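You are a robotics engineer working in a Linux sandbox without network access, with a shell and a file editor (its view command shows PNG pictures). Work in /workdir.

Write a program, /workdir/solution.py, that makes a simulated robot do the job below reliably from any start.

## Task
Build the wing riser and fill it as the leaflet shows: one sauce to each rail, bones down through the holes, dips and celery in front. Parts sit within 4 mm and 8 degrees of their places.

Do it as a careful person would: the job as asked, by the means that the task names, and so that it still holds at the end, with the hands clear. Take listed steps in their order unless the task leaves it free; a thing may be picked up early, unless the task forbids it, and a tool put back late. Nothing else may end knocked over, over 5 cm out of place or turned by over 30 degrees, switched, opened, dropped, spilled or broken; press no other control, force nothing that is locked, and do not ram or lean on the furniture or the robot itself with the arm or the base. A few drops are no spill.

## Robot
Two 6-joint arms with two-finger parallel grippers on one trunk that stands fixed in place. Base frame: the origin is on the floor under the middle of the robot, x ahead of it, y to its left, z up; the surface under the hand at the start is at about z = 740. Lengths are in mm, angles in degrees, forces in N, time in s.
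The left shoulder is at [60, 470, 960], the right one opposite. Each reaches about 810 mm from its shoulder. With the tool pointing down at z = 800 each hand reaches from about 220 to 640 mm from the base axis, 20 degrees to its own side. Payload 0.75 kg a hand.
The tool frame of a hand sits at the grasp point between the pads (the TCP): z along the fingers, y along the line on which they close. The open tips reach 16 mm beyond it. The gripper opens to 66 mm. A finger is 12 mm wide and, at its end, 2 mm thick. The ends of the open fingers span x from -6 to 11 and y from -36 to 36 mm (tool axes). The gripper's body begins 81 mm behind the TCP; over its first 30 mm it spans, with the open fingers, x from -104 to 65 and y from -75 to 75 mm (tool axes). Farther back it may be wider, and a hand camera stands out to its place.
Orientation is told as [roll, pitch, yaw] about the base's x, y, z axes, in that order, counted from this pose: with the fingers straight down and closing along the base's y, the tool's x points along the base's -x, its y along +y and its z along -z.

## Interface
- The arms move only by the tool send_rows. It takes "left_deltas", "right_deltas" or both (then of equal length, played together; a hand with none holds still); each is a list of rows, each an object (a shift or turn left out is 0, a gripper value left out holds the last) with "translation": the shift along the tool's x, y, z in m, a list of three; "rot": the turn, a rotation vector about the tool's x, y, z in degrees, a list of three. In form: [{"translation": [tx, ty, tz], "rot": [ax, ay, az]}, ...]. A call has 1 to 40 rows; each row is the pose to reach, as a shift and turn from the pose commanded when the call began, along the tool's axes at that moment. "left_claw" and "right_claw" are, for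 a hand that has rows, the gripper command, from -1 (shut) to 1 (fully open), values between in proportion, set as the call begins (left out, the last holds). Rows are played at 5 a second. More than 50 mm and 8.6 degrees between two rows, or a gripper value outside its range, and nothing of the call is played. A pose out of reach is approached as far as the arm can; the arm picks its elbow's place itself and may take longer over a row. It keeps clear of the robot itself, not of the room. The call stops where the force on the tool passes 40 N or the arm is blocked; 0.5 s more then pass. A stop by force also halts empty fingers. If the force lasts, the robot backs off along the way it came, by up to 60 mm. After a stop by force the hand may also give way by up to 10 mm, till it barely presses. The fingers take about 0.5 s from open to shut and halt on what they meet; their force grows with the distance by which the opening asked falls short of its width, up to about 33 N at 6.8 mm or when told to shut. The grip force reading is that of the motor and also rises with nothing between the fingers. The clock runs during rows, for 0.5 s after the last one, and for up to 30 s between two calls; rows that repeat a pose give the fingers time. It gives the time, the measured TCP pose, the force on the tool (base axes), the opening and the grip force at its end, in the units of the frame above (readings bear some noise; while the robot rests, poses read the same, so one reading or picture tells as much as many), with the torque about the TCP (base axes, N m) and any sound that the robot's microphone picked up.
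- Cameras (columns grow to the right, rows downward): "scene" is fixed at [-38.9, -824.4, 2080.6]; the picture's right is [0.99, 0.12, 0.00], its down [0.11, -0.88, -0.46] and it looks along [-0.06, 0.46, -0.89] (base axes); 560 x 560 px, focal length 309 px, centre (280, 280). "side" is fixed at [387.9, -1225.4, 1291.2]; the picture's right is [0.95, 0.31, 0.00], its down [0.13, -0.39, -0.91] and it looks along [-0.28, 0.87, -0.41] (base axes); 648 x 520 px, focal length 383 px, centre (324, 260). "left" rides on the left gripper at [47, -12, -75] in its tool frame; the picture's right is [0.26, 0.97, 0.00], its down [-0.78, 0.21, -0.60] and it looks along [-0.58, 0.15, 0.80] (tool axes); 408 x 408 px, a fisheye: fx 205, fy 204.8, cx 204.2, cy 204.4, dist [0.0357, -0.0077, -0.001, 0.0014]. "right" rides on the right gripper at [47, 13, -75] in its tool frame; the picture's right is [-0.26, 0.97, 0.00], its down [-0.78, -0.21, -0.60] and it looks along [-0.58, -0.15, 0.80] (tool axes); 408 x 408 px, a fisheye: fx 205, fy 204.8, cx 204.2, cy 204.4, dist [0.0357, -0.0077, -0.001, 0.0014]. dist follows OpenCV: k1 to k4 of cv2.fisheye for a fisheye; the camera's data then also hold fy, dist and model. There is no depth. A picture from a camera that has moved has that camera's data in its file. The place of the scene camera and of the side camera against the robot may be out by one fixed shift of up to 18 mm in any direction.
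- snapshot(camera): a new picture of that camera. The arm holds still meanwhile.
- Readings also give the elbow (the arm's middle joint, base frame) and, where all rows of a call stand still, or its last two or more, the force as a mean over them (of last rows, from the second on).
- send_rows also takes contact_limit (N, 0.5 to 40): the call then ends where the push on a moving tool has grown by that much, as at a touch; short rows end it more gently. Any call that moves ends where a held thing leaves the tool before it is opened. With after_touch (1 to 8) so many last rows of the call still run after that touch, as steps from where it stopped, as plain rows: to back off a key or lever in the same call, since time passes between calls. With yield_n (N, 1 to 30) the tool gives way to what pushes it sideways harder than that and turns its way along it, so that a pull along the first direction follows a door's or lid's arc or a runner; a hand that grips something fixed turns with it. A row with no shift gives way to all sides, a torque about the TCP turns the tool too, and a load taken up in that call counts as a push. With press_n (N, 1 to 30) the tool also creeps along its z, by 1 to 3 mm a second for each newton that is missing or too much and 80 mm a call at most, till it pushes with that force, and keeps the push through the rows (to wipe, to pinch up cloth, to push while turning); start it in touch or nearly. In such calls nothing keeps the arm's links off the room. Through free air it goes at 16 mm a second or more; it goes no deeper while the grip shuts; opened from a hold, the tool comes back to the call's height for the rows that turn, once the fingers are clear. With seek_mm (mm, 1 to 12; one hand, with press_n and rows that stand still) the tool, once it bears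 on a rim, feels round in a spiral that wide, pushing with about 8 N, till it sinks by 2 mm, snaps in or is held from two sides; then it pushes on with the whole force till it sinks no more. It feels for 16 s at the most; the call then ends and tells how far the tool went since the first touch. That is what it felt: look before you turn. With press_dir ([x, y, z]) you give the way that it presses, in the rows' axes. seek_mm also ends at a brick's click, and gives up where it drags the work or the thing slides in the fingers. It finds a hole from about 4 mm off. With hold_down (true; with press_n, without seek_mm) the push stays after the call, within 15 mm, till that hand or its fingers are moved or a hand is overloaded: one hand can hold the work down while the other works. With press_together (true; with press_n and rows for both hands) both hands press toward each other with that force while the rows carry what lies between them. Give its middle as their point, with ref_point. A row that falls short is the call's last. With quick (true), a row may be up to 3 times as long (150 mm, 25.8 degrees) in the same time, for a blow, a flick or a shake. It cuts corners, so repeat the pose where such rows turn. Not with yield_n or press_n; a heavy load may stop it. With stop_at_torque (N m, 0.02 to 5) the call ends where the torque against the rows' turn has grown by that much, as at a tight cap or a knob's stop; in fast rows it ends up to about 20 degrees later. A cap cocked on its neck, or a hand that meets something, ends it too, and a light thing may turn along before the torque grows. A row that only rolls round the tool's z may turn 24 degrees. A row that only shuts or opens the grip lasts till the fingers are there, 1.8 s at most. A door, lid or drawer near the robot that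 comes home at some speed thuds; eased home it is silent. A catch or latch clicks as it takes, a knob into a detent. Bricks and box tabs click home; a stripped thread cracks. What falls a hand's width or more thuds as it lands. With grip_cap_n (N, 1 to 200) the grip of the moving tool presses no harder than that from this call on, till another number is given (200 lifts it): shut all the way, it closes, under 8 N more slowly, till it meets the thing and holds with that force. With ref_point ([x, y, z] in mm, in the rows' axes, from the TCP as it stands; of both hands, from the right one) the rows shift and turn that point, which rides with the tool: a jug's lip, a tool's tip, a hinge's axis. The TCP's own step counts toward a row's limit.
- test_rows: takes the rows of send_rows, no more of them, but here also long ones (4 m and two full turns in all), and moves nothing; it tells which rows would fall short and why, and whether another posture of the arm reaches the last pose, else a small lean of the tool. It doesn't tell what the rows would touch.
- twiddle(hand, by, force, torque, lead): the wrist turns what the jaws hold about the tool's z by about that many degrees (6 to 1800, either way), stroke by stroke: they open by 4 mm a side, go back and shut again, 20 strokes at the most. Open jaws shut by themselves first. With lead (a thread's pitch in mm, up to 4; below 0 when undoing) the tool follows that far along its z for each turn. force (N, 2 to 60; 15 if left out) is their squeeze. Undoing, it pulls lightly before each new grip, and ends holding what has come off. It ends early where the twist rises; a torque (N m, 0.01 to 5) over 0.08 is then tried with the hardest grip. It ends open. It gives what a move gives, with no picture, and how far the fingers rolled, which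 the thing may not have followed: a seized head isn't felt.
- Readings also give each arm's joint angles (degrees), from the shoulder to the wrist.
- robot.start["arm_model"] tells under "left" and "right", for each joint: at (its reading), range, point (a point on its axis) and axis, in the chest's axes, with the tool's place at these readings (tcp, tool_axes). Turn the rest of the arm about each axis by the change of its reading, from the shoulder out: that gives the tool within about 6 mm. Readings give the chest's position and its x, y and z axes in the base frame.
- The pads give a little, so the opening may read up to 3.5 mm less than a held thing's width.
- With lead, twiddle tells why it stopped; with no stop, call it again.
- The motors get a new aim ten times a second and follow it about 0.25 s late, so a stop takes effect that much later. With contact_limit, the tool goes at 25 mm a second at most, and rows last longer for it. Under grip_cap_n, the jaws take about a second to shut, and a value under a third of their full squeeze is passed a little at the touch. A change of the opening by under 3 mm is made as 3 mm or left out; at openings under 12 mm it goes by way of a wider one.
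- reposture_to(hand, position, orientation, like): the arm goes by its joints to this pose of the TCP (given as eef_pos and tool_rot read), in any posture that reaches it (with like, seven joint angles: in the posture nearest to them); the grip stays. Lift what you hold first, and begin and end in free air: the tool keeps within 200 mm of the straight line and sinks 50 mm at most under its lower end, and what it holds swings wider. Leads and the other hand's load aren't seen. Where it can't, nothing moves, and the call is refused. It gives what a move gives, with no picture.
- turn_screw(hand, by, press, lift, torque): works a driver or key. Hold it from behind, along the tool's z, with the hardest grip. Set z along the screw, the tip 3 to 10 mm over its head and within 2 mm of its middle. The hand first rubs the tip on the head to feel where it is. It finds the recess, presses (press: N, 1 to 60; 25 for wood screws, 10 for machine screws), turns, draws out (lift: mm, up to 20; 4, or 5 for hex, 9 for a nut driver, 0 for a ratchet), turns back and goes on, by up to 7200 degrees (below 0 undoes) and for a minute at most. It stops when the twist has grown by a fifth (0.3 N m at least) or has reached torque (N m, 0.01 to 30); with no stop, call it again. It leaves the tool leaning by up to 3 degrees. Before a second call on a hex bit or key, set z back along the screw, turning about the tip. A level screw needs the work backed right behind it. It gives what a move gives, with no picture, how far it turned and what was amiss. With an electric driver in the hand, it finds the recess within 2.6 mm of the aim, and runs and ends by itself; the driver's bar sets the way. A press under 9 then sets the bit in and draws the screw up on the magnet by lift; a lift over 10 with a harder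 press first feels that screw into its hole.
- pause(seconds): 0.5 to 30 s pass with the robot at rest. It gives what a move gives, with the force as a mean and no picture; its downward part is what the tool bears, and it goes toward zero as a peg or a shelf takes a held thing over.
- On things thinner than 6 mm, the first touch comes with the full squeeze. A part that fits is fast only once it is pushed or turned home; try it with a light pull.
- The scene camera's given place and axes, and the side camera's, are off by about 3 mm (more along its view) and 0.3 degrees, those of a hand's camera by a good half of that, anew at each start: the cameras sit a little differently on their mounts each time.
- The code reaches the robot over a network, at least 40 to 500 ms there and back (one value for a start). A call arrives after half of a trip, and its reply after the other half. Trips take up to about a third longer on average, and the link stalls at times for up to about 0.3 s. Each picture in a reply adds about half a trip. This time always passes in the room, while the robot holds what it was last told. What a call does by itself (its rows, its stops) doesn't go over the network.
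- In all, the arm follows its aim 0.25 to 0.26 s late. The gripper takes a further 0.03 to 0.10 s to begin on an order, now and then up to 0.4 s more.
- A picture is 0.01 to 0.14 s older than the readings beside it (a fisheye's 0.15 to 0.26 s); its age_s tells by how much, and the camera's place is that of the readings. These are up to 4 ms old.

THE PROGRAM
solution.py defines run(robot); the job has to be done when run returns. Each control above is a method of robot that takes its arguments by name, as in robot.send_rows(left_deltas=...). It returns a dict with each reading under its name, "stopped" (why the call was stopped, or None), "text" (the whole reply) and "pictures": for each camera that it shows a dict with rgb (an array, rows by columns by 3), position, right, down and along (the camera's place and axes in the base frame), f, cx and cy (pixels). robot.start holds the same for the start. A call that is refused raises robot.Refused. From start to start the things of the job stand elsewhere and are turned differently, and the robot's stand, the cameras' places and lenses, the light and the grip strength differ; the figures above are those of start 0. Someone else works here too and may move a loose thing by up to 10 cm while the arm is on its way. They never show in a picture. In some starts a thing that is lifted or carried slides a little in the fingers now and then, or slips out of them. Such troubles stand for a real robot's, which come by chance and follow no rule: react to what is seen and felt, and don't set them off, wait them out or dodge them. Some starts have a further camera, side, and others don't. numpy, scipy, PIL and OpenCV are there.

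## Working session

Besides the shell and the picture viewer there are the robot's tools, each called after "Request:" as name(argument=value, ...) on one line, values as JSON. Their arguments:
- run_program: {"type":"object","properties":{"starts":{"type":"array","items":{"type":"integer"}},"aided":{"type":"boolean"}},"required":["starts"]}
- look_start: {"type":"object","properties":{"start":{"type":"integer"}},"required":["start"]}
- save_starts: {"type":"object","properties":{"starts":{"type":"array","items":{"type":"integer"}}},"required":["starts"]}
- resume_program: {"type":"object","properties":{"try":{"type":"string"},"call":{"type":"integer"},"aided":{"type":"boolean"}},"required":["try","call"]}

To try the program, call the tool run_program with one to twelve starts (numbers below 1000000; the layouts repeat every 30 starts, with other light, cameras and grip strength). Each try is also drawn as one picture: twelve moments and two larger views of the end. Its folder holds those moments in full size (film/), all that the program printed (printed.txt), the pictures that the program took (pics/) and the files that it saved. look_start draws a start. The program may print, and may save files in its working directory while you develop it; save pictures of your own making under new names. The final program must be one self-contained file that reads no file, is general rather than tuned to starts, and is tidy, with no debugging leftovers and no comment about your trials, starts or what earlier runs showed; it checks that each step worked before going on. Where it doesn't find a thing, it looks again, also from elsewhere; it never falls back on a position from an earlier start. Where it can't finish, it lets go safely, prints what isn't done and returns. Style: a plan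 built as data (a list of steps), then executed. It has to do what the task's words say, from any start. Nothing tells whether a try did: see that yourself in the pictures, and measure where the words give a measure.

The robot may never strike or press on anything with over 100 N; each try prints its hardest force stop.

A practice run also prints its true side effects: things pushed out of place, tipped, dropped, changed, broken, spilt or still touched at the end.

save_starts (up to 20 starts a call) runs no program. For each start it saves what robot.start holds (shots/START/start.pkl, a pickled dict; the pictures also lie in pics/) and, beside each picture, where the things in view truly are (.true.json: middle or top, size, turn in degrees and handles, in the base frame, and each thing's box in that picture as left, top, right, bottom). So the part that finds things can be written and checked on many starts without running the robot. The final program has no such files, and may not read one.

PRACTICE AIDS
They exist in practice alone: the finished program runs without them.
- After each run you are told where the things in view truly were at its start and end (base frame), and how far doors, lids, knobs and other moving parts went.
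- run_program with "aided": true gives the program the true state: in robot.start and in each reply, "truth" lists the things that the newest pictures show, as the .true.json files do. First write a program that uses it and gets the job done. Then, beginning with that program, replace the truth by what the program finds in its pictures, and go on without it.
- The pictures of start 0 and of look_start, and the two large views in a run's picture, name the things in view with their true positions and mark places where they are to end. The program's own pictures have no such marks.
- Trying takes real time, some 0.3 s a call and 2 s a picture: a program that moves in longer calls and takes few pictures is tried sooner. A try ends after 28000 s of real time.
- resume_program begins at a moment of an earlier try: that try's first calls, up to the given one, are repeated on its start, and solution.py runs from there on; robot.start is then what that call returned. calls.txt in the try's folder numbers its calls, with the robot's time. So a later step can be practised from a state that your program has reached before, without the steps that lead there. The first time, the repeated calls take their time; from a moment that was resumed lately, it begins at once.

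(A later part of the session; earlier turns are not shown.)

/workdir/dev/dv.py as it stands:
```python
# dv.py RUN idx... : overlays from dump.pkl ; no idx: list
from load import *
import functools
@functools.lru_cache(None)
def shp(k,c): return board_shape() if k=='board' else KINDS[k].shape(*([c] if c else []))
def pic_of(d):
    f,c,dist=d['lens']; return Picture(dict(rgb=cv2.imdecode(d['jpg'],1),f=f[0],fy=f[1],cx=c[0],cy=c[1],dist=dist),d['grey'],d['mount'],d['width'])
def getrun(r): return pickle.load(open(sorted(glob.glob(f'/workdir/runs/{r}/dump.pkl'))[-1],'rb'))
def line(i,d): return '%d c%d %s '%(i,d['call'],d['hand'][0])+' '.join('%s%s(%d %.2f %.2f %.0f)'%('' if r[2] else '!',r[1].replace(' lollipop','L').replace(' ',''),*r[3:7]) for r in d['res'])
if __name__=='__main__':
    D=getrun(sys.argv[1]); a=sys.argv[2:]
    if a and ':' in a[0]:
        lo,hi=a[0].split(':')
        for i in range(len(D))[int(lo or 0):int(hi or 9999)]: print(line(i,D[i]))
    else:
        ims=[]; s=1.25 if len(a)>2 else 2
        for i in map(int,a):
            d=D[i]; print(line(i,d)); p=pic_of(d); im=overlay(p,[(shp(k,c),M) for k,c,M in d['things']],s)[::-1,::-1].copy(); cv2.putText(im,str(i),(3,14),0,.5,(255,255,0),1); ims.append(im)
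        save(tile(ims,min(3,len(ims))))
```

View /tmp/v.png

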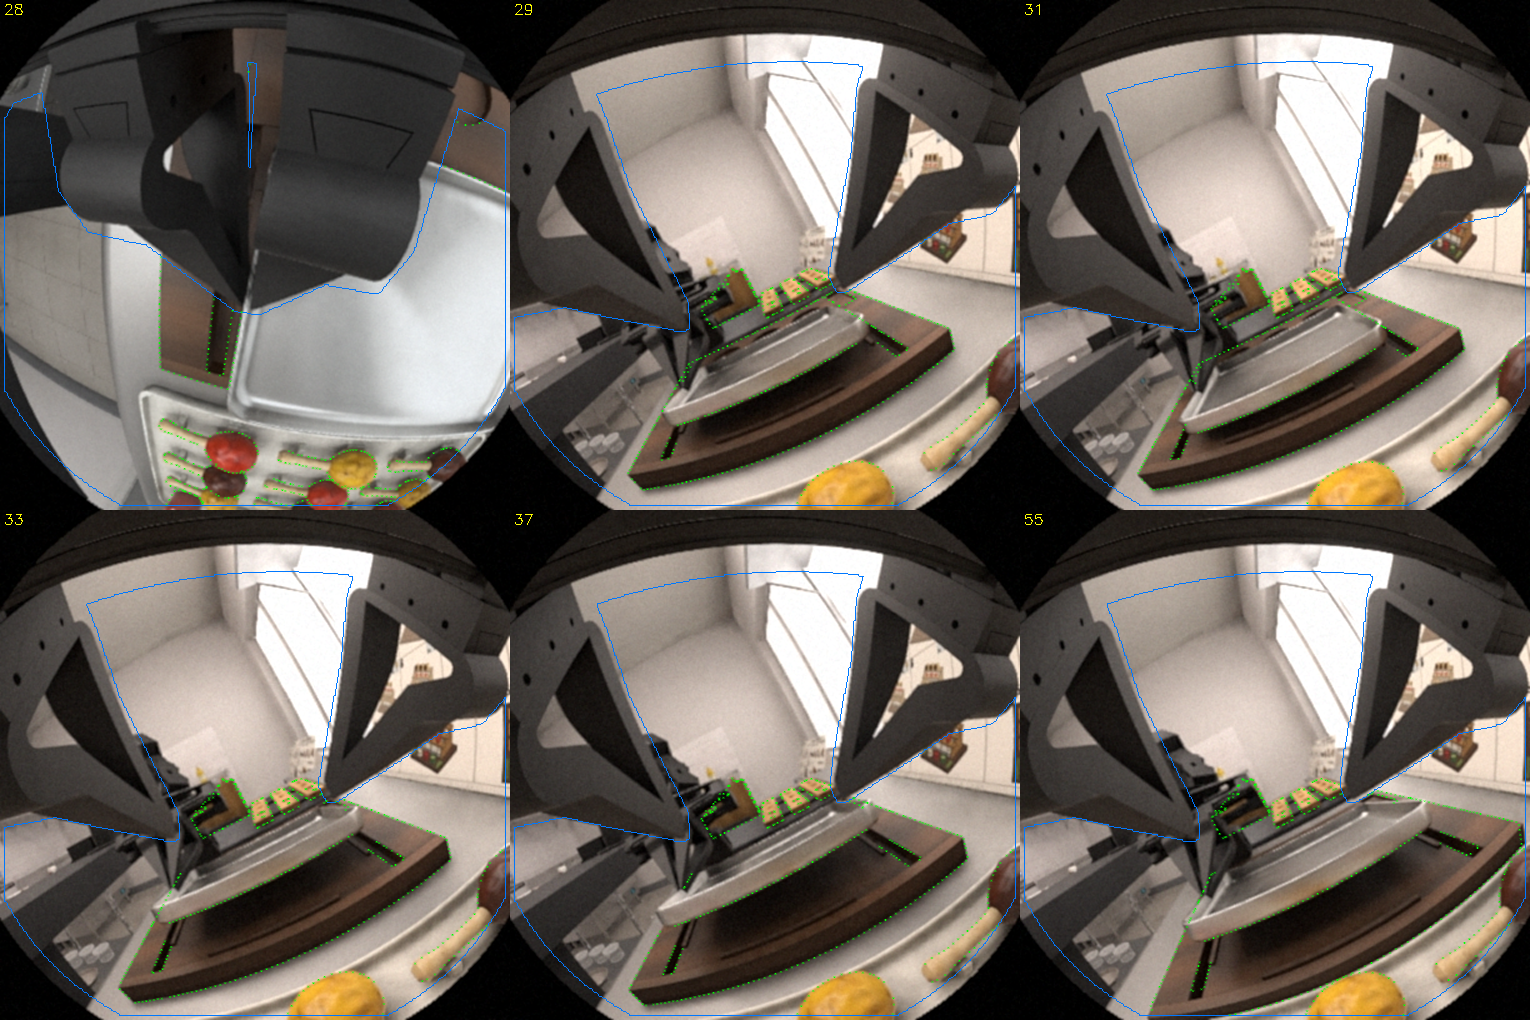

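```bash
cd /workdir; cat src/b_shapes.py src/e_kinds.py
```

```text
# ---------------------------------------------------------------- the parts' shapes

CUES = ("walnut", "wood", "light", "yellow", "brown", "red", "bone", "green", "pale", "any")
BOX, BALL, DRUM = range(3)


class Shape:
    """Edge samples for the cameras, and solids for occlusion and clearance.

    A sample is a point with the normals of its two faces and the colour cue of its inside.
    It counts where it lies on the outline; a rim counts whenever its first face is in view.
    """

    def __init__(self, roughness=0.15, heart=0.0, hollow=False):
        self.roughness, self.heart, self.hollow = roughness, heart * Z, hollow
        self.samples, self.solids = [], []

    def sample(self, point, first, second, cue, rim=False):
        self.samples.append([*point, *unit(first), *unit(second), CUES.index(cue), rim])

    def line(self, a, b, first, second, cue, rim=False, step=3.0):
        a, b = np.array(a, float), np.array(b, float)
        length = np.linalg.norm(b - a)
        for t in np.linspace(2, length - 2, max(int(length / step), 1)):
            self.sample(a + (b - a) * t / length, first, second, cue, rim)

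    def prism(self, outline, u, v, low, high, cue, step=3.0):
        """An anticlockwise outline in the plane of u and v, drawn out along their cross product."""
        w = np.cross(u, v)
        corners = [a * u + b * v for a, b in outline]
        ends = corners[1:] + corners[:1]
        normals = [np.cross(b - a, w) for a, b in zip(corners, ends)]
        for i, (a, b) in enumerate(zip(corners, ends)):
            self.line(a + low * w, b + low * w, -w, normals[i], cue, step=step)
            self.line(a + high * w, b + high * w, w, normals[i], cue, step=step)
            if np.cross(normals[i - 1], normals[i]) @ w > 0:
                self.line(a + low * w, a + high * w, normals[i - 1], normals[i], cue, step=step)

    def lathe(self, foot, profile, cue, around=24, step=3.0):
        """An upright body of revolution; the profile lists (radius, height) from the bottom up."""
        profile = np.array(profile, float)
        spans = np.diff(profile, axis=0)
        normals = unit(spans[:, ::-1] * [1, -1])
        half = 180 / around
        for a in np.arange(around) * 2 * half:
            def lift(flat, off=0.0):
                return flat[0] * heading(a + off) + flat[1] * Z
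            for i, span in enumerate(spans):
                if i and normals[i - 1, 0] * normals[i, 1] > normals[i - 1, 1] * normals[i, 0]:
                    self.sample(foot + lift(profile[i]), lift(normals[i - 1]), lift(normals[i]), cue)
                count = int(round(abs(span[1]) / step))
                for t in (np.arange(count) + 0.5) / max(count, 1):
                    self.sample(foot + lift(profile[i] + t * span), lift(normals[i], -half), lift(normals[i], half), cue)

    def round_hole(self, centre, radius, count):
        for a in np.arange(count) * 360 / count:
            self.sample(centre + radius * heading(a), Z, -heading(a), "light", rim=True)

    def square_hole(self, x0, x1, y0, y1, z):
        corners = np.array([[x0, y0, z], [x1, y0, z], [x1, y1, z], [x0, y1, z]])
        for a, b in zip(corners, np.roll(corners, -1, 0)):
            self.line(a, b, Z, np.cross(Z, b - a), "light", rim=True, step=4)

    def solid(self, low, high, form=BOX):
        """A box, or the ball or upright drum that fits it."""
        low, high = np.array(low, float), np.array(high, float)
        self.solids.append([*(low + high) / 2, *np.abs(high - low) / 2, form])

    def done(self):
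        table, solids = np.array(self.samples).reshape(-1, 11), np.array(self.solids)
        self.points, self.first, self.second = table[:, :3], table[:, 3:6], table[:, 6:9]
        self.cue, self.rim = table[:, 9].astype(int), table[:, 10] > 0
        self.centres, self.halves, self.forms = solids[:, :3], solids[:, 3:6], solids[:, 6]
        self.cloud = self.points[np.unique(np.round(self.points / 5), axis=0, return_index=True)[1]]
        self.low, self.high = (self.centres - self.halves).min(0), (self.centres + self.halves).max(0)
        self.middle, self.radius = (self.low + self.high) / 2, np.linalg.norm(self.high - self.low) / 2
        return self

    def outline(self, eye):
        """The samples that count as seen from here, and the way outward from each, across the line of sight."""
        view = unit(eye - self.points)
        a, b = (self.first * view).sum(1), (self.second * view).sum(1)
        index = np.flatnonzero(np.where(self.rim, a > 0.2, a * b < 0))
        a, b = a[index, None], b[index, None]
        return index, unit((self.second[index] * a - self.first[index] * b) * np.sign(a))

    def distance(self, points):
        """How far each point lies outside the solids."""
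        nearest = np.full(len(points), np.inf)
        for centre, half, form in zip(self.centres, self.halves, self.forms):
            d = np.abs(points - centre)
            if form == BALL:
                gap = np.linalg.norm(d, axis=1) * (1 - 1 / (np.linalg.norm(d / half, axis=1) + 1e-9))
            else:
                d = d - half if form == BOX else np.c_[np.hypot(d[:, 0], d[:, 1]), d[:, 2]] - half[1:]
                gap = np.linalg.norm(np.maximum(d, 0), axis=1) + np.minimum(d.max(1), 0)
            nearest = np.minimum(nearest, gap)
        return nearest


def rectangle(x, y):
    return [(-x, -y), (x, -y), (x, y), (-x, y)]


# The board's frame lies in the middle of its top, with x to its back.  The other frames lie
# under the middle of the part, but a lollipop's is in its meat, with the bone along -z.
BOARD_THICKNESS = 20.0
RISER_X, GROOVE_Y, GROOVE_DEPTH = 40.0, 98.0, 12.0
FRONT_X, POCKET_PITCH, POCKET_DEPTH, CELERY_Y = -78.0, 62.0, 4.0, 115.0
STEP_RUN, STEP_TOPS, PEG_HEIGHT = 46.0, (61.6, 81.6, 101.6), 15.4
RAIL_THICKNESS, HOLE_PITCH = 10.0, 58.0
PAN_HEIGHT, RIB_HEIGHT = 16.0, 4.5
MEAT_RADIUS, MEAT_SEAT, BONE_END = 17.3, 20.7, 64.3
CUP_HEIGHT = 31.8
TRAY = TABLE + 4


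def board_shape():
    s = Shape()
    s.prism(rectangle(120, 135), X, Y, -BOARD_THICKNESS, 0, "walnut", step=4)
    for side in (-1, 1):
        s.square_hole(RISER_X - 69.7, RISER_X + 69.7, side * GROOVE_Y - 5.35, side * GROOVE_Y + 5.35, 0)
        s.square_hole(FRONT_X - 37.2, FRONT_X + 37.2, side * CELERY_Y - 11.65, side * CELERY_Y + 11.65, 0)
    for k in (-1, 0, 1):
        s.round_hole(np.array([FRONT_X, k * POCKET_PITCH, 0]), 22.7, 28)
    s.solid((-120, -135, -BOARD_THICKNESS), (120, 135, 0))
    for side in (-1, 1):
        s.solid((RISER_X + side * 67, -50, 0), (RISER_X + side * 70, 50, RIB_HEIGHT))
        s.solid((RISER_X - 40, side * 87, 0), (RISER_X + 40, side * 90, RIB_HEIGHT))
    return s.done()


def side_shape():
    s = Shape(heart=50)
    low, middle, high = STEP_TOPS
    s.prism([(-69, 0), (69, 0), (69, high), (23, high), (23, middle), (-23, middle), (-23, low), (-69, low)],
            X, Z, -4.5, 4.5, "wood")
    for k, top in enumerate(STEP_TOPS):
        x = (k - 1) * STEP_RUN
        s.solid((x - 23, -4.5, 0), (x + 23, 4.5, top))
        s.solid((x - 4, -4, top), (x + 4, 4, top + PEG_HEIGHT), DRUM)
        s.lathe(np.array([x, 0, top]), [(4, 2), (4, 12), (2.8, 14.4), (0, 15.4)], "wood", around=12)
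    return s.done()


def rail_shape():
    s = Shape(heart=RAIL_THICKNESS)
    s.prism(rectangle(18, 113), X, Y, 0, RAIL_THICKNESS, "wood")
    for k in (-1, 0, 1):
        s.round_hole(np.array([0, k * HOLE_PITCH, RAIL_THICKNESS]), 7.7, 16)
    for k in (-1, 1):
        s.round_hole(np.array([0, k * GROOVE_Y, RAIL_THICKNESS]), 4.75, 12)
    for k in (-1, 1):
        s.solid((k * 7.7, -113, 0), (k * 18, 113, RAIL_THICKNESS))
        s.solid((-18, k * 7.7, 0), (18, k * (HOLE_PITCH - 7.7), RAIL_THICKNESS))
        s.solid((-18, k * (HOLE_PITCH + 7.7), 0), (18, k * 113, RAIL_THICKNESS))
    return s.done()


def pan_shape():
    s = Shape(roughness=0.4)
    for k in (-1, 1):
        s.line((k * 65, -72, 15), (k * 65, 72, 15), Z, k * X, "light", rim=True)
        s.line((-52, k * 85, 15), (52, k * 85, 15), Z, k * Y, "light", rim=True)
        s.solid((k * 63.5 - 1.5, -83, 0), (k * 63.5 + 1.5, 83, PAN_HEIGHT))
        s.solid((-63, k * 83.5 - 1.5, 0), (63, k * 83.5 + 1.5, PAN_HEIGHT))
    s.solid((-63, -83, 0), (63, 83, 1.5))
    return s.done()


def lollipop_shape(colour):
    s = Shape(roughness=0.6)
    s.lathe(np.zeros(3), [(5, -23), (10, -18.5), (13.5, -13.5), (16, -8), (MEAT_RADIUS, 0), (16.4, 6.5), (14, 11.5),
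                          (9.5, 16.3), (4.5, 18.4), (0, 18.8)], colour)
    s.lathe(np.zeros(3), [(0, -BONE_END), (4.3, -63.7), (5.3, -60), (5.1, -56), (4.2, -51), (4.3, -25)], "bone", around=16)
    s.solid((-MEAT_RADIUS, -MEAT_RADIUS, -22), (MEAT_RADIUS, MEAT_RADIUS, 20), BALL)
    s.solid((-4.6, -4.6, -BONE_END), (4.6, 4.6, -18), DRUM)
    return s.done()


def cup_shape(colour):
    """Its glossy wall mirrors what is around, so only the rim and the dip go by colour."""
    s, cue = Shape(roughness=0.35, heart=25, hollow=True), "any" if colour == "pale" else colour
    s.lathe(np.zeros(3), [(0, 0), (20.7, 0), (23.4, 25)], "any", around=36, step=4)
    s.lathe(np.zeros(3), [(25, 29.8), (25, 30.6), (24.6, 31.4), (23.7, CUP_HEIGHT), (22.8, 31.4), (22.4, 30.6)], cue, around=45)
    for out in map(heading, range(0, 360, 8)):
        s.sample(24.7 * out + 29.6 * Z, out, -Z, cue, rim=True)
        if colour == "pale":
            s.sample(20.9 * out + 25 * Z, Z + 0.3 * out, out, colour)
    s.solid((-23.5, -23.5, 0), (23.5, 23.5, CUP_HEIGHT), DRUM)
    return s.done()


def tray_shape(bearers):
    s = Shape()
    s.solid((-165, -140, 0), (165, 140, TRAY - TABLE))
    for k in (-1, 1):
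        s.solid((k * 160, -140, 0), (k * 165, 140, 12))
        s.solid((-165, k * 135, 0), (165, k * 140, 12))
        if bearers:
            s.solid((-4, k * 64, 0), (152, k * 72, 12))
    return s.done()


def rests_shape():
    """What a lollipop lies on, in a frame on the tray under its meat, with the bone along -x."""
    s = Shape()
    s.solid((-53, -8, 0), (-47, 8, 9))
    for y in (-12.5, 12.5):
        s.solid((-8, y - 1.5, 0), (7, y + 1.5, 4))
    return s.done()


def celery_shape():
    s = Shape(roughness=0.4, heart=5)
    s.prism([(-4.5, 0), (4.5, 0), (9, 5), (9, 10), (-9, 10), (-9, 5)], Y, Z, -33, 33, "green")
    s.solid((-33, -8.5, 0), (33, 8.5, 9.5))
    return s.done()


# The hand in tool axes: sections of a finger (z, then x from and to, then y outward from the pad), and its boxes.
FINGER = np.array([(17, 0, 8, 0, 2.5), (0, -6, 11, 1, 8.5), (-33, -16, 18.5, 5, 21), (-41, -19, 25, 6, 27),
                   (-53, -22, 26, 6, 27), (-81, -17, 19, 6, 27)])
HAND_BOXES = [((-27, -76, -102), (27, 76, -68)), ((25, -26, -98), (68, 26, -74)),
              ((-106, -23, -110), (-25, 23, -80)), ((-116, -23, -143), (-25, 23, -112)), ((-38, -38, -235), (38, 38, -102))]
OPEN = 66.0


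def finger_section(z):
    return [np.interp(-z, -FINGER[:, 0], column) for column in FINGER[:, 1:].T]


def box_surface(low, high, step):
    lines = [np.linspace(a, b, int(np.ceil((b - a) / step)) + 1) for a, b in zip(low, high)]
    points = np.stack(np.meshgrid(*lines), -1).reshape(-1, 3)
    return points[((points == low) | (points == high)).any(1)]


def finger_surface(depths, step):
    return np.vstack([box_surface((x0, y0, z), (x1, y1, z), step) for z in depths for x0, x1, y0, y1 in [finger_section(z)]])


FINGER_POINTS = np.vstack([finger_surface(np.arange(17, -20, -4), 5), finger_surface(np.arange(-25, -70, -8), 11)])
BODY_OUTLINE = np.vstack([box_surface(*box, 60) for box in HAND_BOXES])
BODY_POINTS = np.vstack([box_surface(*box, step) for box, step in zip(HAND_BOXES, (11, 12, 12, 16, 19))])


def hand_points(opening):
    finger = FINGER_POINTS + Y * opening / 2
    return np.vstack([finger, finger * [1, -1, 1], BODY_POINTS])


@functools.lru_cache(None)
def hand_shape(opening):
    s = Shape()
    for box in HAND_BOXES:
        s.solid(*box)
    for side, (near, far) in itertools.product((-1, 1), [(17, 5), (5, -10), (-10, -25), (-25, -38), (-38, -68)]):
        x0, x1, y0, y1 = finger_section((near + 2 * far) / 3)
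        s.solid((x0, side * (y0 + opening / 2), far), (x1, side * (y1 + opening / 2), near))
    return s.done()


def forearm_shape():
    s = Shape()
    s.solid((-50, -50, -FOREARM), (50, 50, 0), DRUM)
    s.done().cloud = box_surface((-32, -32, -FOREARM), (32, 32, 0), 32)
    return s


def platform_shape():
    """What the arms stand on."""
    s = Shape()
    s.solid((-240, -600, 770), (172, 600, 835))
    for y in (-470, 470):
        s.solid((-10, y - 70, 835), (130, y + 70, 990), DRUM)
    return s.done()


FOREARM_SHAPE, PLATFORM_SHAPE = forearm_shape(), platform_shape()

# The trays and the rests on them, from the counter under the middle rail and under the middle piece of meat.
FIXTURES = {
    "rail": [(tray_shape(bearers=True), pose((-74, 0, 0)))],
    "lollipop": [(tray_shape(bearers=False), pose((-21, -52, 0)))]
    + [(rests_shape(), pose((x, y, TRAY - TABLE))) for x in (-100, 0, 100) for y in (-60, 0, 60)],
}
# A free spot on the front rim of the food's tray, and the way from the tray's middle to it.
RIM_SPOT, RIM_WAY = np.array([-183.5, -122, 9]), heading(203)


# ---------------------------------------------------------------- how each kind of part is handled

Grip = namedtuple("Grip", "pose width opening cost")


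def grips(point, closing, width, gap, leans, cost=0.0, touch=(0, 0, 6), lean_cost=0.3):
    """Grips that close along one line and lean about it; `touch` is where the point lies in the tool's frame."""
    down = unit(np.cross(closing, np.cross(closing, Z)))
    for lean, flip in itertools.product(leans, (1, -1)):
        tool = frame(rot(closing * lean) @ down, flip * closing, point) @ pose(-np.array(touch))
        yield Grip(tool, width, min(width + 2 * gap, OPEN), cost + lean_cost * (lean / 60) ** 2)


def pan_grips():
    for touch, extra in ((13.5 * Z, 0), (15.5 * Z, 0.8)):
        for along in (-30, -15, 0, 15, 30):
            yield from grips((-62.5, along, 8), X, 3, 8, range(-60, 61, 10), cost=extra + (along / 40) ** 2, touch=touch)
        yield from grips((0, -82.5, 8), Y, 3, 8, range(-60, 61, 10), cost=extra + 1, touch=touch)


def side_grips():
    """By its faces, or across its top step if it lies flat."""
    spots = [(x, STEP_TOPS[int((x + 69) // STEP_RUN)] - 20) for x in (-54, -36, -10, 10, 36, 54)]
    for x, z in spots + [(-50, 25), (50, 30), (50, 55)]:
        yield from grips((x, 0, z), Y, 9, 8, range(-180, 180, 12), cost=((x - 8) / 90) ** 2, lean_cost=0.05)
    for leans in (range(50, 131, 10), range(-130, -49, 10)):
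        yield from grips((STEP_RUN, 0, 92), X, STEP_RUN, 5, leans, cost=4, touch=(3.5, 0, 13.5), lean_cost=0)


def rail_grips():
    """By its edges, more lightly if it lies on a flat top, or aslant from a lower edge to an upper one, which reaches farther."""
    for y in range(-75, 76, 15):
        yield from grips((0, y, 5), X, 36, 5, range(-72, 73, 6), cost=(y / 80) ** 2, touch=8 * Z)
    for y in range(-60, 61, 30):
        yield from grips((0, y, 5), X, 36, 5, range(-40, 41, 10), cost=1.5 + (y / 80) ** 2, touch=(3.5, 0, 13.5))
    for y, (slant, extra) in itertools.product(range(-45, 46, 15), ((15, 1), (21, 2.5))):
        yield from grips((0, y, 5), rot(Y * slant) @ X, 37.3, 4.5, range(-48, 49, 6), cost=extra + (y / 80) ** 2, touch=(3.5, 0, 12))


def lollipop_grips():
    """By the meat, or aslant across it, which reaches farther; on the thin bone the first touch would be too hard."""
    yield from grips((0, 0, 0), Y, 2 * MEAT_RADIUS, 6, range(30, 131, 6), lean_cost=0)
    for slant, extra in ((-24, 3), (-12, 1.2), (12, 1.2), (24, 3)):
        yield from grips((0, 0, 0), rot(X * slant) @ Y, 2 * MEAT_RADIUS, 6, range(112, 141, 7), cost=extra, lean_cost=0, touch=8 * Z)


def cup_grips():
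    yield from grips((0, 0, 24), Y, 48.8, 6, range(0, 71, 7), touch=4 * Z, lean_cost=1.5)


def celery_grips():
    """By its sides, more lightly if it lies in a pocket."""
    for x in (-25, -18, -9, 0, 9, 18, 25):
        yield from grips((x, 0, 7), Y, 18, 5, range(-96, 97, 4), cost=(x / 35) ** 2, touch=12 * Z)
    for x in (-18, 0, 18):
        yield from grips((x, 0, 8), Y, 18, 5, range(-40, 41, 10), cost=3 + (x / 35) ** 2, touch=(3.5, 0, 15))


# turns: how many turns about z leave it the same; squeeze: grip force; lift: how far it rises to come free;
# feet: its points that enter its place first; entry: how far over its place it is lined up; play: how closely;
# drop: how far over its place it is let go, where the fingers would catch; tilts: turns from which it settles there by itself.
Kind = namedtuple("Kind", "shape grips turns squeeze lift feet entry play drop tilts", defaults=[0, ()])
KINDS = {
    "pan": Kind(pan_shape, list(pan_grips()), 2, 40, 30, [(x, y, 0) for x, y in rectangle(60, 80)], 10, 1.1),
    "side": Kind(side_shape, list(side_grips()), 1, 40, 25, [(x, 0, 0) for x in (-66, -25, 25, 66)], GROOVE_DEPTH + 4, 0.7),
    "rail": Kind(rail_shape, list(rail_grips()), 2, 40, 25, [(0, y, 0) for y in (-98, -50, 50, 98)], PEG_HEIGHT + 4, 1.2,
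                 tilts=[Y * a for a in (-6, -3, 3, 6)]),
    "lollipop": Kind(lollipop_shape, list(lollipop_grips()), 36, 4.5, 35, [(0, 0, -BONE_END)], BONE_END - MEAT_SEAT + 5, 1.3),
    "cup": Kind(cup_shape, list(cup_grips()), 36, 10, 25, [(x, y, 0) for x, y in rectangle(15, 15)], POCKET_DEPTH + 5, 1.1),
    "celery": Kind(celery_shape, list(celery_grips()), 2, 6, 25, [(x, 0, 0) for x in (-30, 30)], POCKET_DEPTH + 4, 1.2,
                   drop=POCKET_DEPTH + 4, tilts=[X * a for a in (-18, -12, -6, 6, 12, 18)]),
}
FOOD = ("lollipop", "cup", "celery")


def symmetries(kind):
    count = KINDS[kind].turns
    return np.array([pose(turn=Z * 360 * k / count) for k in range(count)])


def is_held(grip, opening):
    """Whether the fingers stand as far apart as they do with the part between them."""
    return max(grip.width - 6.5, 0.7) < opening < grip.width + 4.5


def lift_of(thing):
    """How far a part has to rise to come free: of the tray, or of the board if it has been put there."""
    kind = KINDS[thing.kind]
    return kind.lift if thing.origin is None else max(kind.lift, kind.entry + 5)


def held_grip(thing):
    return thing.grip._replace(pose=inverse(thing.local), cost=0)
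```

```bash
cd /workdir; cat src/c_vision.py src/d_world.py
```

```text
# ---------------------------------------------------------------- pictures

BODY_EDGE = unit([-0.19, 0, -1])


def ramp(value, zero, one):
    return np.clip((value - zero) / (one - zero), 0, 1)


def grey_point(rgb):
    """A camera's colour cast, taken from the grey room."""
    smooth = cv2.GaussianBlur(rgb, (0, 0), 1).astype(np.float32)
    grey = smooth[(rgb.max(2) < 235) & (rgb.min(2) > 80)]
    return np.median(grey / grey[:, 1:2], axis=0)


def colour_cues(rgb, grey):
    """For each of CUES a map of how surely a pixel is that material, and one of whether it may be, in shade or glare."""
    smooth = cv2.GaussianBlur(rgb.astype(np.float32), (0, 0), 0.8)
    burnt = ramp(smooth.min(2, keepdims=True), 235, 252)
    f = np.log(smooth / (grey + (1 - grey) * burnt) + 6).astype(np.float32)
    u, v = f[..., 0] - f[..., 1], f[..., 1] - f[..., 2]
    hue, strength, level = np.arctan2(v, u) / RAD, np.hypot(u, v), f.mean(2)

    def band(value, a, b, c, d):
        return ramp(value, a, b) * ramp(value, d, c)

    sure = {
        "walnut": band(hue, 5, 20, 43, 50) * band(strength, 0.04, 0.1, 0.52, 0.62) * ramp(level, 2.8, 3.3),
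        "wood": band(hue, 40, 47, 92, 102) * band(strength, 0.1, 0.18, 0.7, 0.85),
        "light": level * 2,
        "yellow": band(hue, 60, 68, 95, 105) * ramp(strength, 0.35, 0.55),
        "brown": band(hue, -20, 0, 30, 40) * band(strength, 0.1, 0.2, 0.6, 0.75),
        "red": band(hue, -15, -3, 28, 36) * ramp(strength, 0.4, 0.62),
        "bone": band(hue, 36, 48, 92, 108) * band(strength, 0.06, 0.14, 0.4, 0.55) * ramp(level, 3.9, 4.4),
        "green": band(hue, 92, 101, 150, 170) * ramp(strength, 0.1, 0.22),
        "pale": band(hue, 55, 72, 115, 135) * band(strength, 0.02, 0.06, 0.18, 0.25) * ramp(level, 4.3, 4.7),
    }
    possible = {
        "yellow": band(hue, 48, 58, 100, 112) * ramp(strength, 0.12, 0.28),
        "brown": np.maximum(band(hue, -35, -15, 42, 54) * band(strength, 0.03, 0.09, 0.7, 0.85), ramp(level, 4.1, 3.7)),
        "red": band(hue, -20, -8, 32, 42) * ramp(strength, 0.22, 0.4),
        "bone": band(hue, 28, 40, 100, 115) * band(strength, 0.03, 0.09, 0.64, 0.78),
        "green": band(hue, 78, 90, 155, 175) * ramp(strength, 0.06, 0.15),
        "pale": ramp(strength, 0.34, 0.25) * ramp(level, 4.2, 4.6),
    }
    return [np.stack([maps.get(name, 0 * level) for name in CUES]).astype(np.float32) for maps in (sure, possible)]


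class Picture:
    """A hand camera's picture, with its fisheye lens and a mask for the hand's own fingers."""

    def __init__(self, data, grey, mount, width):
        self.rgb = data["rgb"]
        self.focal = np.array([data["f"], data.get("fy", data["f"])])
        self.centre = np.array([data["cx"], data["cy"]])
        self.dist = np.asarray(data["dist"], float)
        self.colour = cv2.GaussianBlur(self.rgb.astype(np.float32), (0, 0), 0.6)
        self.cues, self.hints = colour_cues(self.rgb, grey)
        self.clear = self.clear_of_hand(inverse(mount), width)

    def project(self, points):
        off = np.hypot(points[..., 0], points[..., 1]) + 1e-9
        theta = np.minimum(np.arctan2(off, points[..., 2]), 1.7)
        bent = theta * np.polyval([*self.dist[::-1], 1], theta ** 2)
        return points[..., :2] * (bent / off)[..., None] * self.focal + self.centre

    def rays(self, pixels):
        flat = (np.asarray(pixels, float) - self.centre) / self.focal
        theta = bent = np.linalg.norm(flat, axis=-1, keepdims=True) + 1e-9
        for _ in range(5):
            theta = bent / np.polyval([*self.dist[::-1], 1], theta ** 2)
        return np.concatenate([flat / bent * np.sin(theta), np.cos(theta)], -1)

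    def clear_of_hand(self, to_camera, width):
        mask = np.zeros(self.rgb.shape[:2], np.uint8)
        cv2.circle(mask, tuple(np.round(self.centre).astype(int).tolist()), int(1.13 * self.focal[0]), 1, -1)
        for side, depths in itertools.product((-1, 1), [(17, 0, -16, -33), (-33, -41, -53, -81)]):
            finger = (finger_surface(depths, 8) + Y * width / 2) * [1, side, 1]
            pixels = np.round(self.project(apply(to_camera, finger))).astype(np.int32)
            cv2.fillConvexPoly(mask, cv2.convexHull(pixels), 0)
        rows, columns = np.indices(mask.shape)
        mask[self.rays(np.dstack([columns, rows])) @ (to_camera[:3, :3] @ BODY_EDGE) > 0] = 0
        mask[[0, -1]] = mask[:, [0, -1]] = 0
        return cv2.erode(mask, np.ones((5, 5), np.uint8)).astype(np.float32)


def lookup(image, pixels):
    """The image's values at an array of pixels, 0 outside it."""
    flat = np.asarray(pixels, np.float32)
    return cv2.remap(image, flat if flat.ndim == 3 else flat[None], None, cv2.INTER_LINEAR)[slice(None) if flat.ndim == 3 else 0]


def hidden(points, eye, bodies):
    """Which points lie behind one of the bodies, each a shape and its pose."""
    out = np.zeros(len(points), bool)
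    for shape, where in bodies:
        back = inverse(where)
        start = apply(back, eye)
        way = apply(back, points) - start
        reach = 1 - 1.0 / np.linalg.norm(way, axis=1)
        nearest = np.clip(((shape.middle - start) * way).sum(1) / (way * way).sum(1), 0, 1)
        near = np.flatnonzero(np.linalg.norm(start + way * nearest[:, None] - shape.middle, axis=1) < shape.radius)
        if not len(near):
            continue
        for centre, half, form in zip(shape.centres, shape.halves, shape.forms):
            scale = half * {BALL: 0.92, DRUM: [0.92, 0.92, 1], BOX: 1}[form] - 0.3
            o, d = (start - centre) / scale, way[near] / scale + 1e-12
            a, b = (-1 - o) / d, (1 - o) / d
            enter, leave = np.minimum(a, b).max(1), np.maximum(a, b).min(1)
            if form != BOX:
                o, d = (o, d) if form == BALL else (o[:2], d[:, :2])
                middle = -(d @ o) / (d * d).sum(1)
                chord = np.sqrt(np.maximum(middle ** 2 - (o @ o - 1) / (d * d).sum(1), 0))
                enter, leave = np.maximum(enter, middle - chord), np.minimum(leave, middle + chord)
            out[near] |= (enter < leave) & (enter < reach[near]) & (leave > 0)
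    return out


Match = namedtuple("Match", "twist information seen edges inside misfit")
NO_MATCH = Match(None, None, 0, 0.0, 0.0, 0.0)
SPREAD = np.random.default_rng(0).standard_normal((400, 6))


class Outline:
    """The visible edge samples of a shape at one pose, and the edges that the picture has near them."""

    def __init__(self, picture, shape, in_camera, others, covariance):
        eye = inverse(in_camera)[:3, 3]
        index, outward = shape.outline(eye)
        pixels = picture.project(apply(in_camera, shape.points[index]))
        kept = np.unique(np.round(pixels / 3.5), axis=0, return_index=True)[1]
        kept = kept[lookup(picture.clear, pixels[kept]) > 0.99] if len(kept) else kept
        kept = kept[~hidden(apply(in_camera, shape.points[index[kept]]), np.zeros(3), others + [(shape, in_camera)] * (not shape.hollow))]
        self.count = len(kept)
        if self.count < 6:
            return
        index, outward = index[kept], outward[kept]
        points = shape.points[index]
        along = np.cross(outward, unit(eye - points))
        self.pixels = picture.project(apply(in_camera, points))
        tangent = unit(picture.project(apply(in_camera, points + 0.05 * along)) - self.pixels)
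        self.normal = tangent[:, ::-1] * [1, -1]
        gain = ((picture.project(apply(in_camera, points + 0.05 * outward)) - self.pixels) * self.normal).sum(1) / 0.05
        self.normal *= np.sign(gain)[:, None]
        self.gain = np.abs(gain)
        self.slope = np.c_[np.cross(points, outward) * RAD, outward] * self.gain[:, None]
        self.spread = np.sqrt(np.einsum("ij,jk,ik->i", self.slope, covariance, self.slope))
        self.cue, self.index = shape.cue[index], index
        self.search(picture, int(np.clip(3 * np.percentile(self.spread, 80) + 3, 4, 45)))

    def search(self, picture, reach):
        steps = np.arange(-reach - 3, reach + 4)
        across = self.pixels[:, None] + self.normal[:, None] * steps[:, None]
        sideways = self.normal[:, None, ::-1] * [1, -1]
        colour = sum(lookup(picture.colour, across + k * sideways) for k in (-1, 0, 1)) / 3
        cues = np.zeros((2, *across.shape[:2]), np.float32)
        for k in np.unique(self.cue):
            cues[:, self.cue == k] = [lookup(maps[k], across[self.cue == k]) for maps in (picture.cues, picture.hints)]
        clear = lookup(picture.clear, across) > 0.99
        change = np.linalg.norm(colour[:, 2:] - colour[:, :-2], axis=2)
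        before, here, after = change[:, 1:-3], change[:, 2:-2], change[:, 3:-1]
        inner, outer = (cues[..., :-6] + cues[..., 1:-5]) / 2, (cues[..., 6:] + cues[..., 5:-1]) / 2
        peak = (here >= before) & (here > after) & clear[:, 1:-5] & clear[:, 5:-1]
        fitting = np.maximum(ramp(inner - outer, 0.12, 0.5).max(0), 0.7 * inner[1] * ramp(here, 6, 26))
        self.strength = peak * ramp(here, 4, 16) * np.where(self.cue[:, None] == CUES.index("any"), 0.8, fitting)
        self.offset = steps[3:-3] + np.clip((before - after) / (2 * (before - 2 * here + after) - 1e-6), -0.5, 0.5)
        self.inner, self.outer, self.reach = inner.max(0), outer.max(0), reach

    def scores(self, shifts, blur):
        """How well the edges agree with each row of predicted shifts."""
        soft = np.zeros_like(self.strength)
        size = int(2.5 * blur) + 1
        padded = np.pad(self.strength, ((0, 0), (size, size)))
        for k in range(-size, size + 1):
            soft = np.maximum(soft, padded[:, size + k:padded.shape[1] - size + k] * np.exp(-0.5 * (k / blur) ** 2))
        column = np.clip(np.round(shifts).astype(int) + self.reach, 0, 2 * self.reach)
        return soft[np.arange(self.count), column].sum(-1)

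    def refine(self, twist, prior, stiffness, noise, widths):
        """Robust least squares against a prior twist; gives the twist, its information and each sample's share."""
        rows = np.arange(self.count)
        for width in widths:
            shift = self.slope @ twist
            share = self.strength / (1 + ((self.offset - shift[:, None]) / (width * noise[:, None])) ** 2) ** 2
            best = share.argmax(1)
            share, target = share[rows, best], self.offset[rows, best]
            weighted = self.slope * (share / (max(width / 2, 1) * noise) ** 2)[:, None]
            information = weighted.T @ self.slope
            twist = np.linalg.solve(information + stiffness, weighted.T @ target + stiffness @ prior)
        return twist, information, share


def match(picture, shape, in_camera, others, covariance):
    """Fit a shape to a picture; the covariance and the twist found are in the shape's frame."""
    stiffness = np.linalg.inv(covariance)
    total, spread = np.zeros(6), covariance
    for _ in range(4):
        outline = Outline(picture, shape, in_camera @ small_pose(total), others, spread)
        if outline.count < 6:
            return NO_MATCH
        noise = np.hypot(0.6, shape.roughness * outline.gain)
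        width = np.percentile(outline.spread, 70)
        starts = [np.zeros(6)]
        if width > 1.5:
            tries = SPREAD @ np.linalg.cholesky(spread).T
            score = outline.scores(tries @ outline.slope.T, max(1.2, width / 3)) - (SPREAD ** 2).sum(1)
            starts += list(tries[np.argsort(-score)[:4]])
        widths = np.geomspace(max(width, 3), 2, 8)
        fits = [outline.refine(start, -total, stiffness, noise, widths) for start in starts]
        step, information, share = max(fits, key=lambda f: f[2].sum() - 0.5 * (total + f[0]) @ stiffness @ (total + f[0]))
        total = twist_of(small_pose(total) @ small_pose(step))
        shift = outline.slope @ step
        if np.abs(shift).max() < 2.5:
            break
        spread = 6 * np.linalg.inv(information + 5 * stiffness)
    at = np.arange(outline.count), np.clip(np.round(shift).astype(int) + outline.reach, 0, 2 * outline.reach)
    coloured, fits = ~np.isin(outline.cue, [CUES.index("light"), CUES.index("any")]), share > 0.25
    telling = fits | ~coloured | (np.minimum(outline.inner[at], outline.outer[at]) < 0.6)
    return Match(total, information, int(telling.sum()), fits.sum() / max(telling.sum(), 1),
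                 np.where(coloured, outline.inner[at], 1)[coloured | fits].mean() if coloured.any() else 1.0, total @ stiffness @ total)


# ---------------------------------------------------------------- the filter

# An arm's errors: joint offsets, sag under its weight, the camera's mount, the stand, and play in the joints.
OFFSET, SAG, MOUNT, STAND, PLAY = slice(0, 6), slice(6, 10), slice(10, 16), slice(16, 22), slice(22, 28)
ARM_SPREAD = np.r_[1.0, 1.0, 1.0, 3.5, 3.5, 3.5, [1.2] * 4, [0.2] * 3, 1.3, 1.3, 2.5, 0.4, 0.4, 0.1, [2.5] * 3,
                   0.07, 0.09, 0.11, 0.25, 0.2, 0.2]
PICTURE_FLOOR = np.diag([0.08] * 6) ** 2
MISFIT = 27


def spread_of(*sigmas):
    return np.diag(np.square(sigmas, dtype=float))


def level_spread(where, sigmas):
    """A spread given about and along the room's axes, in the frame of a thing at this pose."""
    change = adjoint(pose(turn=where[:3, :3].T))
    return change @ spread_of(*sigmas) @ change.T


def shaken_by(thing, distance):
    """The spread of a thing whose every end may have moved by about this much."""
    return spread_of(*[distance / thing.shape.radius / RAD] * 3, *[distance] * 3)


class Thing:
    """A part, with its pose in the frame of its parent: the room (None), a hand, or another part."""

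    def __init__(self, kind, shape, states, colour=None):
        self.kind, self.shape, self.states, self.colour = kind, shape, states, colour
        self.parent, self.local = None, np.eye(4)
        self.step, self.views, self.grip, self.found, self.origin = None, 0, None, None, None
        self.misses, self.hunches = [], []

    def __str__(self):
        return f"{self.colour} {self.kind}" if self.colour else self.kind


class World:
    """An extended Kalman filter over the errors of both arms and the poses of the parts."""

    def __init__(self, mounts, joints):
        self.mounts, self.joints = mounts, dict(joints)
        self.errors = {hand: np.zeros(len(ARM_SPREAD)) for hand in SIDE}
        self.states = {hand: np.arange(len(ARM_SPREAD)) + k * len(ARM_SPREAD) for k, hand in enumerate(SIDE)}
        self.covariance = spread_of(*ARM_SPREAD, *ARM_SPREAD)
        self.things, self.widths = [], dict.fromkeys(SIDE, OPEN)

    # ------------------------------------------------------------ arms

    @staticmethod
    def bending(hand, q):
        """How far each unit of sag turns each joint."""
        tool, axes, points = forward(hand, q)
        masses = [(apply(tool, -110 * Z), 1.0, 4), (points[3], 0.5, 2), (points[2], 1.0, 1)]
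        table = np.zeros((6, 4))
        for joint, scale in zip(range(1, 5), (1000, 400, 90, 90)):
            moment = sum(mass * (at - points[joint]) for at, mass, last in masses if joint <= last)
            table[joint, joint - 1] = (moment[1] * -axes[joint, 0] + moment[0] * axes[joint, 1]) / scale
        return table

    def stand(self, hand):
        root = pose(shoulder(hand))
        return root @ small_pose(self.errors[hand][STAND]) @ inverse(root)

    def joint_error(self, hand, q):
        e = self.errors[hand]
        return e[OFFSET] + e[PLAY] + self.bending(hand, q) @ e[SAG]

    def tool(self, hand, q=None):
        """Where the tool truly is at these joint readings."""
        q = self.joints[hand] if q is None else q
        return self.stand(hand) @ forward(hand, q + self.joint_error(hand, q))[0]

    def readings_for(self, hand, tool):
        """The joint readings at which the tool truly is at this pose; NaN out of reach."""
        true = solve(hand, inverse(self.stand(hand)) @ tool)
        if np.isnan(true).any():
            return true
        return true - self.joint_error(hand, true - self.joint_error(hand, true))

    def mount(self, hand):
        return self.mounts[hand] @ small_pose(self.errors[hand][MOUNT])

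    def camera(self, hand):
        return self.tool(hand) @ self.mount(hand)

    def moved(self, hand, q, shaken=False):
        """Take new joint readings; the play is drawn anew as far as the joints have turned."""
        kept = np.exp(-np.abs(q - self.joints[hand]).sum() / 25 - 2 * shaken) * 0.97
        play = self.states[hand][PLAY]
        self.errors[hand][PLAY] *= kept
        self.covariance[play] *= kept
        self.covariance[:, play] *= kept
        self.covariance[play, play] += (1 - kept ** 2) * ARM_SPREAD[PLAY] ** 2
        self.joints[hand] = q

    # ------------------------------------------------------------ poses and their slopes

    def where(self, node):
        if node is None:
            return np.eye(4)
        return self.tool(node) if node in SIDE else self.where(node.parent) @ node.local

    def slope(self, node):
        """How the node's pose, as a twist in the base frame, changes with the filter's states."""
        if node is None:
            return np.zeros((6, len(self.covariance)))
        if node not in SIDE:
            slope = self.slope(node.parent)
            slope[:, node.states] = adjoint(self.where(node))
            return slope
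        q, states, slope = self.joints[node], self.states[node], self.slope(None)
        _, axes, points = forward(node, q + self.joint_error(node, q))
        joints = np.vstack([axes.T, np.cross(points, axes).T * RAD])
        slope[:, states[OFFSET]] = slope[:, states[PLAY]] = joints
        slope[:, states[SAG]] = joints @ self.bending(node, q)
        slope[:, states[STAND]] = adjoint(pose(shoulder(node)))
        return slope

    def camera_slope(self, hand):
        slope = self.slope(hand)
        slope[:, self.states[hand][MOUNT]] = adjoint(self.camera(hand))
        return slope

    def doubt(self, node, against, at):
        """The covariance of the node's pose against another's, as a twist in the frame `at`."""
        slope = adjoint(inverse(at)) @ (self.slope(node) - self.slope(against))
        return slope @ self.covariance @ slope.T

    # ------------------------------------------------------------ things

    def create(self, kind, shape, colour=None):
        """A thing that has its states in the filter, but is not among the things found yet."""
        count = len(self.covariance)
        self.covariance = np.pad(self.covariance, (0, 6))
        return Thing(kind, shape, np.arange(count, count + 6), colour)

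    def put(self, thing, parent, local, spread):
        """Forget what was known of the thing, and start from this pose."""
        thing.parent, thing.local = parent, local
        self.covariance[thing.states] = self.covariance[:, thing.states] = 0
        self.loosen(thing, spread)

    def loosen(self, thing, spread):
        self.covariance[np.ix_(thing.states, thing.states)] += spread

    def attach(self, thing, parent):
        """Let the thing ride on another parent from where it is."""
        where = self.where(thing)
        change = np.eye(len(self.covariance))
        change[thing.states] = adjoint(inverse(where)) @ (self.slope(thing) - self.slope(parent))
        self.covariance = change @ self.covariance @ change.T
        thing.parent, thing.local = parent, inverse(self.where(parent)) @ where

    def forearm(self, hand, q=None):
        _, axes, points = forward(hand, self.joints[hand] if q is None else q)
        return frame(SIDE[hand] * axes[3], axes[1], points[3])

    def bodies(self, hand, without=()):
        """The shapes and poses of all that is about a hand, with the other arm."""
        other = OTHER[hand]
        return ([(thing.shape, self.where(thing)) for thing in self.things if thing not in without]
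                + [(hand_shape(round(self.widths[other])), self.tool(other)), (FOREARM_SHAPE, self.forearm(other))])

    def held(self, hand):
        return next((thing for thing in self.things if thing.parent == hand), None)

    def grasps(self, hand):
        return is_held(self.held(hand).grip, self.widths[hand])

    # ------------------------------------------------------------ measurements

    def correct(self, slope, information, pull, shrink=True):
        """Take in a measurement of slope @ states, given in information form."""
        shared = self.covariance @ slope.T
        gain = shared @ np.linalg.inv(np.eye(len(pull)) + information @ slope @ shared)
        step = gain @ pull
        for hand in SIDE:
            self.errors[hand] += step[self.states[hand]]
        for thing in self.things:
            thing.local = thing.local @ small_pose(step[thing.states])
        if shrink:
            self.covariance -= gain @ information @ shared.T
            self.covariance = (self.covariance + self.covariance.T) / 2

    def level(self, thing):
        """Take in that a thing is not rolled about its x, which the outline of a stick hardly tells."""
        where = self.where(thing)
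        roll = np.arctan2(where[2, 1], where[2, 2]) / RAD
        self.correct((adjoint(inverse(where)) @ self.slope(thing))[:1], np.array([[4.0]]), np.array([-4 * roll]))

    def compare(self, hand, picture, thing, extra=0.0):
        """Match the thing to the picture without taking the result in."""
        camera, where = self.camera(hand), self.where(thing)
        slope = adjoint(inverse(where)) @ (self.slope(thing) - self.camera_slope(hand))
        spread = slope @ self.covariance @ slope.T + PICTURE_FLOOR + extra
        others = [(shape, inverse(camera) @ at) for shape, at in self.bodies(hand, [thing])]
        return match(picture, thing.shape, inverse(camera) @ where, others, spread), slope, spread

    def observe(self, hand, picture, thing, edges=0.45, inside=0.55):
        """Match the thing to the picture and take the result in, if it fits; gives the match and whether it did."""
        for again in (True, True, False):
            found, slope, spread = self.compare(hand, picture, thing)
            if found.seen < 12 or found.edges < edges or found.inside < inside or found.misfit > MISFIT:
                return found, False
            pull = (found.information + np.linalg.inv(spread)) @ found.twist
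            damping = np.linalg.inv(np.eye(6) + found.information @ PICTURE_FLOOR)
            far = again and (np.abs(found.twist[:3]).max() > 3 or np.abs(found.twist[3:]).max() > 12)
            self.correct(slope, damping @ found.information, damping @ pull, shrink=not far)
            if thing.kind == "celery" and thing.parent not in SIDE:
                self.level(thing)
            if not far:
                return found, True
```

```bash
cd /workdir/dev; python3 dv.py 029_start154 21 22 23 24 25 26; cat load.py
```

```text
21 c82 l board(274 0.79 0.99 2) pan(38 1.00 1.00 1) rail(128 0.67 0.71 2) rail(52 0.94 1.00 1) !side(0 0.00 0.00 0) !rail(0 0.00 0.00 0) !side(0 0.00 0.00 0)
22 c89 l redL(56 0.86 1.00 2) board(62 0.84 0.98 6) pan(45 0.96 1.00 0) yellowL(55 0.73 1.00 6) brownL(39 0.74 1.00 4) !redL(7 0.00 1.00 0)
23 c90 r !redL(0 0.00 0.00 0) board(226 0.70 0.75 3) pan(65 0.88 1.00 1) !yellowL(0 0.00 0.00 0) yellowL(19 1.00 1.00 3) brownL(37 0.92 0.96 11) !brownL(0 0.00 0.00 0) !redL(0 0.00 0.00 0)
24 c92 l !rail(0 0.00 0.00 0) board(70 0.73 1.00 1) pan(26 1.00 1.00 20) !rail(0 0.00 0.00 0) redL(55 0.93 1.00 1) yellowL(56 0.93 1.00 2)
25 c93 r !redL(0 0.00 0.00 0) board(181 0.87 0.90 1) pan(44 1.00 1.00 0) !yellowL(0 0.00 0.00 0) yellowL(19 1.00 1.00 1) brownL(39 0.95 0.96 1) !brownL(0 0.00 0.00 0) !redL(0 0.00 0.00 0)
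26 c95 l !rail(0 0.00 0.00 0) board(64 0.88 0.98 0) pan(27 1.00 1.00 2) !rail(0 0.00 0.00 0) redL(55 0.93 1.00 0) yellowL(49 0.86 1.00 1)
import glob,os,pickle,sys
_src=''.join(open(f).read() for f in sorted(glob.glob('/workdir/src/[a-z]_*.py')))
open('/tmp/_all.py','w').write(_src)
exec(compile(_src,'/tmp/_all.py','exec'))
np.set_printoptions(precision=2,suppress=True,linewidth=170)
def save(im,f='/tmp/v.png'): cv2.imwrite(f,np.ascontiguousarray(im[...,::-1]))
def tile(ims,c):
    ims=list(ims)+[ims[0]*0]*(-len(ims)%c); return np.vstack([np.hstack(ims[i:i+c]) for i in range(0,len(ims),c)])
def read_tool(r,h): return pose(r[h+'_eef_pos'],Rotation.from_euler('xyz',r[h+'_tool_rot'],degrees=True).as_matrix()@FINGERS_DOWN)
def read_q(r,h): return solve(h,read_tool(r,h))
def cam_pose(p):
    U,_,V=np.linalg.svd(np.c_[p['right'],p['down'],p['along']]); return pose(p['position'],U@V)
def things(r):
    t=r['truth']; return t['things'] if isinstance(t,dict) else t
def overlay(pic,bodies,s=2,color=(0,255,0),im=None):
    if im is None:
        im=cv2.resize(pic.rgb,None,fx=s,fy=s,interpolation=cv2.INTER_CUBIC)
        c,_=cv2.findContours(cv2.resize(pic.clear,None,fx=s,fy=s).astype(np.uint8),cv2.RETR_LIST,cv2.CHAIN_APPROX_NONE); cv2.drawContours(im,c,-1,(0,120,255),1)
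    for i,(sh,M) in enumerate(bodies):
        o=Outline(pic,sh,M,bodies[:i]+bodies[i+1:],np.eye(6)*.01)
        if o.count>=6:
            for u in o.pixels: cv2.circle(im,tuple(np.round(((u+.5)*s-.5)*16).astype(int).tolist()),10 if s>1.5 else 4,color,-1,cv2.LINE_AA,4)
    return im
def new_world(st):
    return World({h:inverse(read_tool(st,h))@cam_pose(st['pictures'][h]) for h in SIDE},{h:read_q(st,h) for h in SIDE})
def greys(st): return {h:grey_point(st['pictures'][h]['rgb']) for h in SIDE}

def make_shape(k,c): return board_shape() if k=='board' else KINDS[k].shape(*([c] if c else []))
def restore(run,i=-1):
    S=pickle.load(open(sorted(glob.glob(f'/workdir/runs/{run}/states.pkl'))[-1],'rb'))[i]
    W=World(S['mounts'],S['joints']); W.errors=S['errors']; W.widths=S['widths']
    for k,c,p,l,st in S['things']: t=W.add(k,make_shape(k,c),c); t.local=l; t.step=Step(*st) if st else None
    for t,(k,c,p,l,st) in zip(W.things,S['things']): t.parent=W.things[p] if isinstance(p,int) else p
    for t,e in zip(W.things,S.get('extra',[])): t.views,t.grip,t.origin=e; t.grip=Grip(*t.grip[:4]) if isinstance(t.grip,tuple) else None
    W.covariance=S['cov']
    for t,st in zip(W.things,S.get('states',[])): t.states=st
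    job=Job.__new__(Job); job.world=W; job.back=S['back']; job.floor=TABLE; job.fixtures=list(zip([s for k in FIXTURES for s,_ in FIXTURES[k]],S.get('fixtures',[]))); job.board=[t for t in W.things if t.kind=='board'][0]; job.missing=[]; job.trays={}; job.front=S.get('front',300); job.todo=[Step(*s) for s in S['todo']]
    for k,c,st,h,o in S.get('missing',[]): t=Thing(k,make_shape(k,c),st,c); t.hunches=h; t.origin=o; job.missing.append(t)
    for t,m in zip(W.things,S.get('misses',[])): t.misses=m
    for t,m in zip(W.things,S.get('found',[])): t.found=m
    return job

def _add(W,k,sh,c=None): t=W.create(k,sh,c); W.things.append(t); return t
World.add=_add
```

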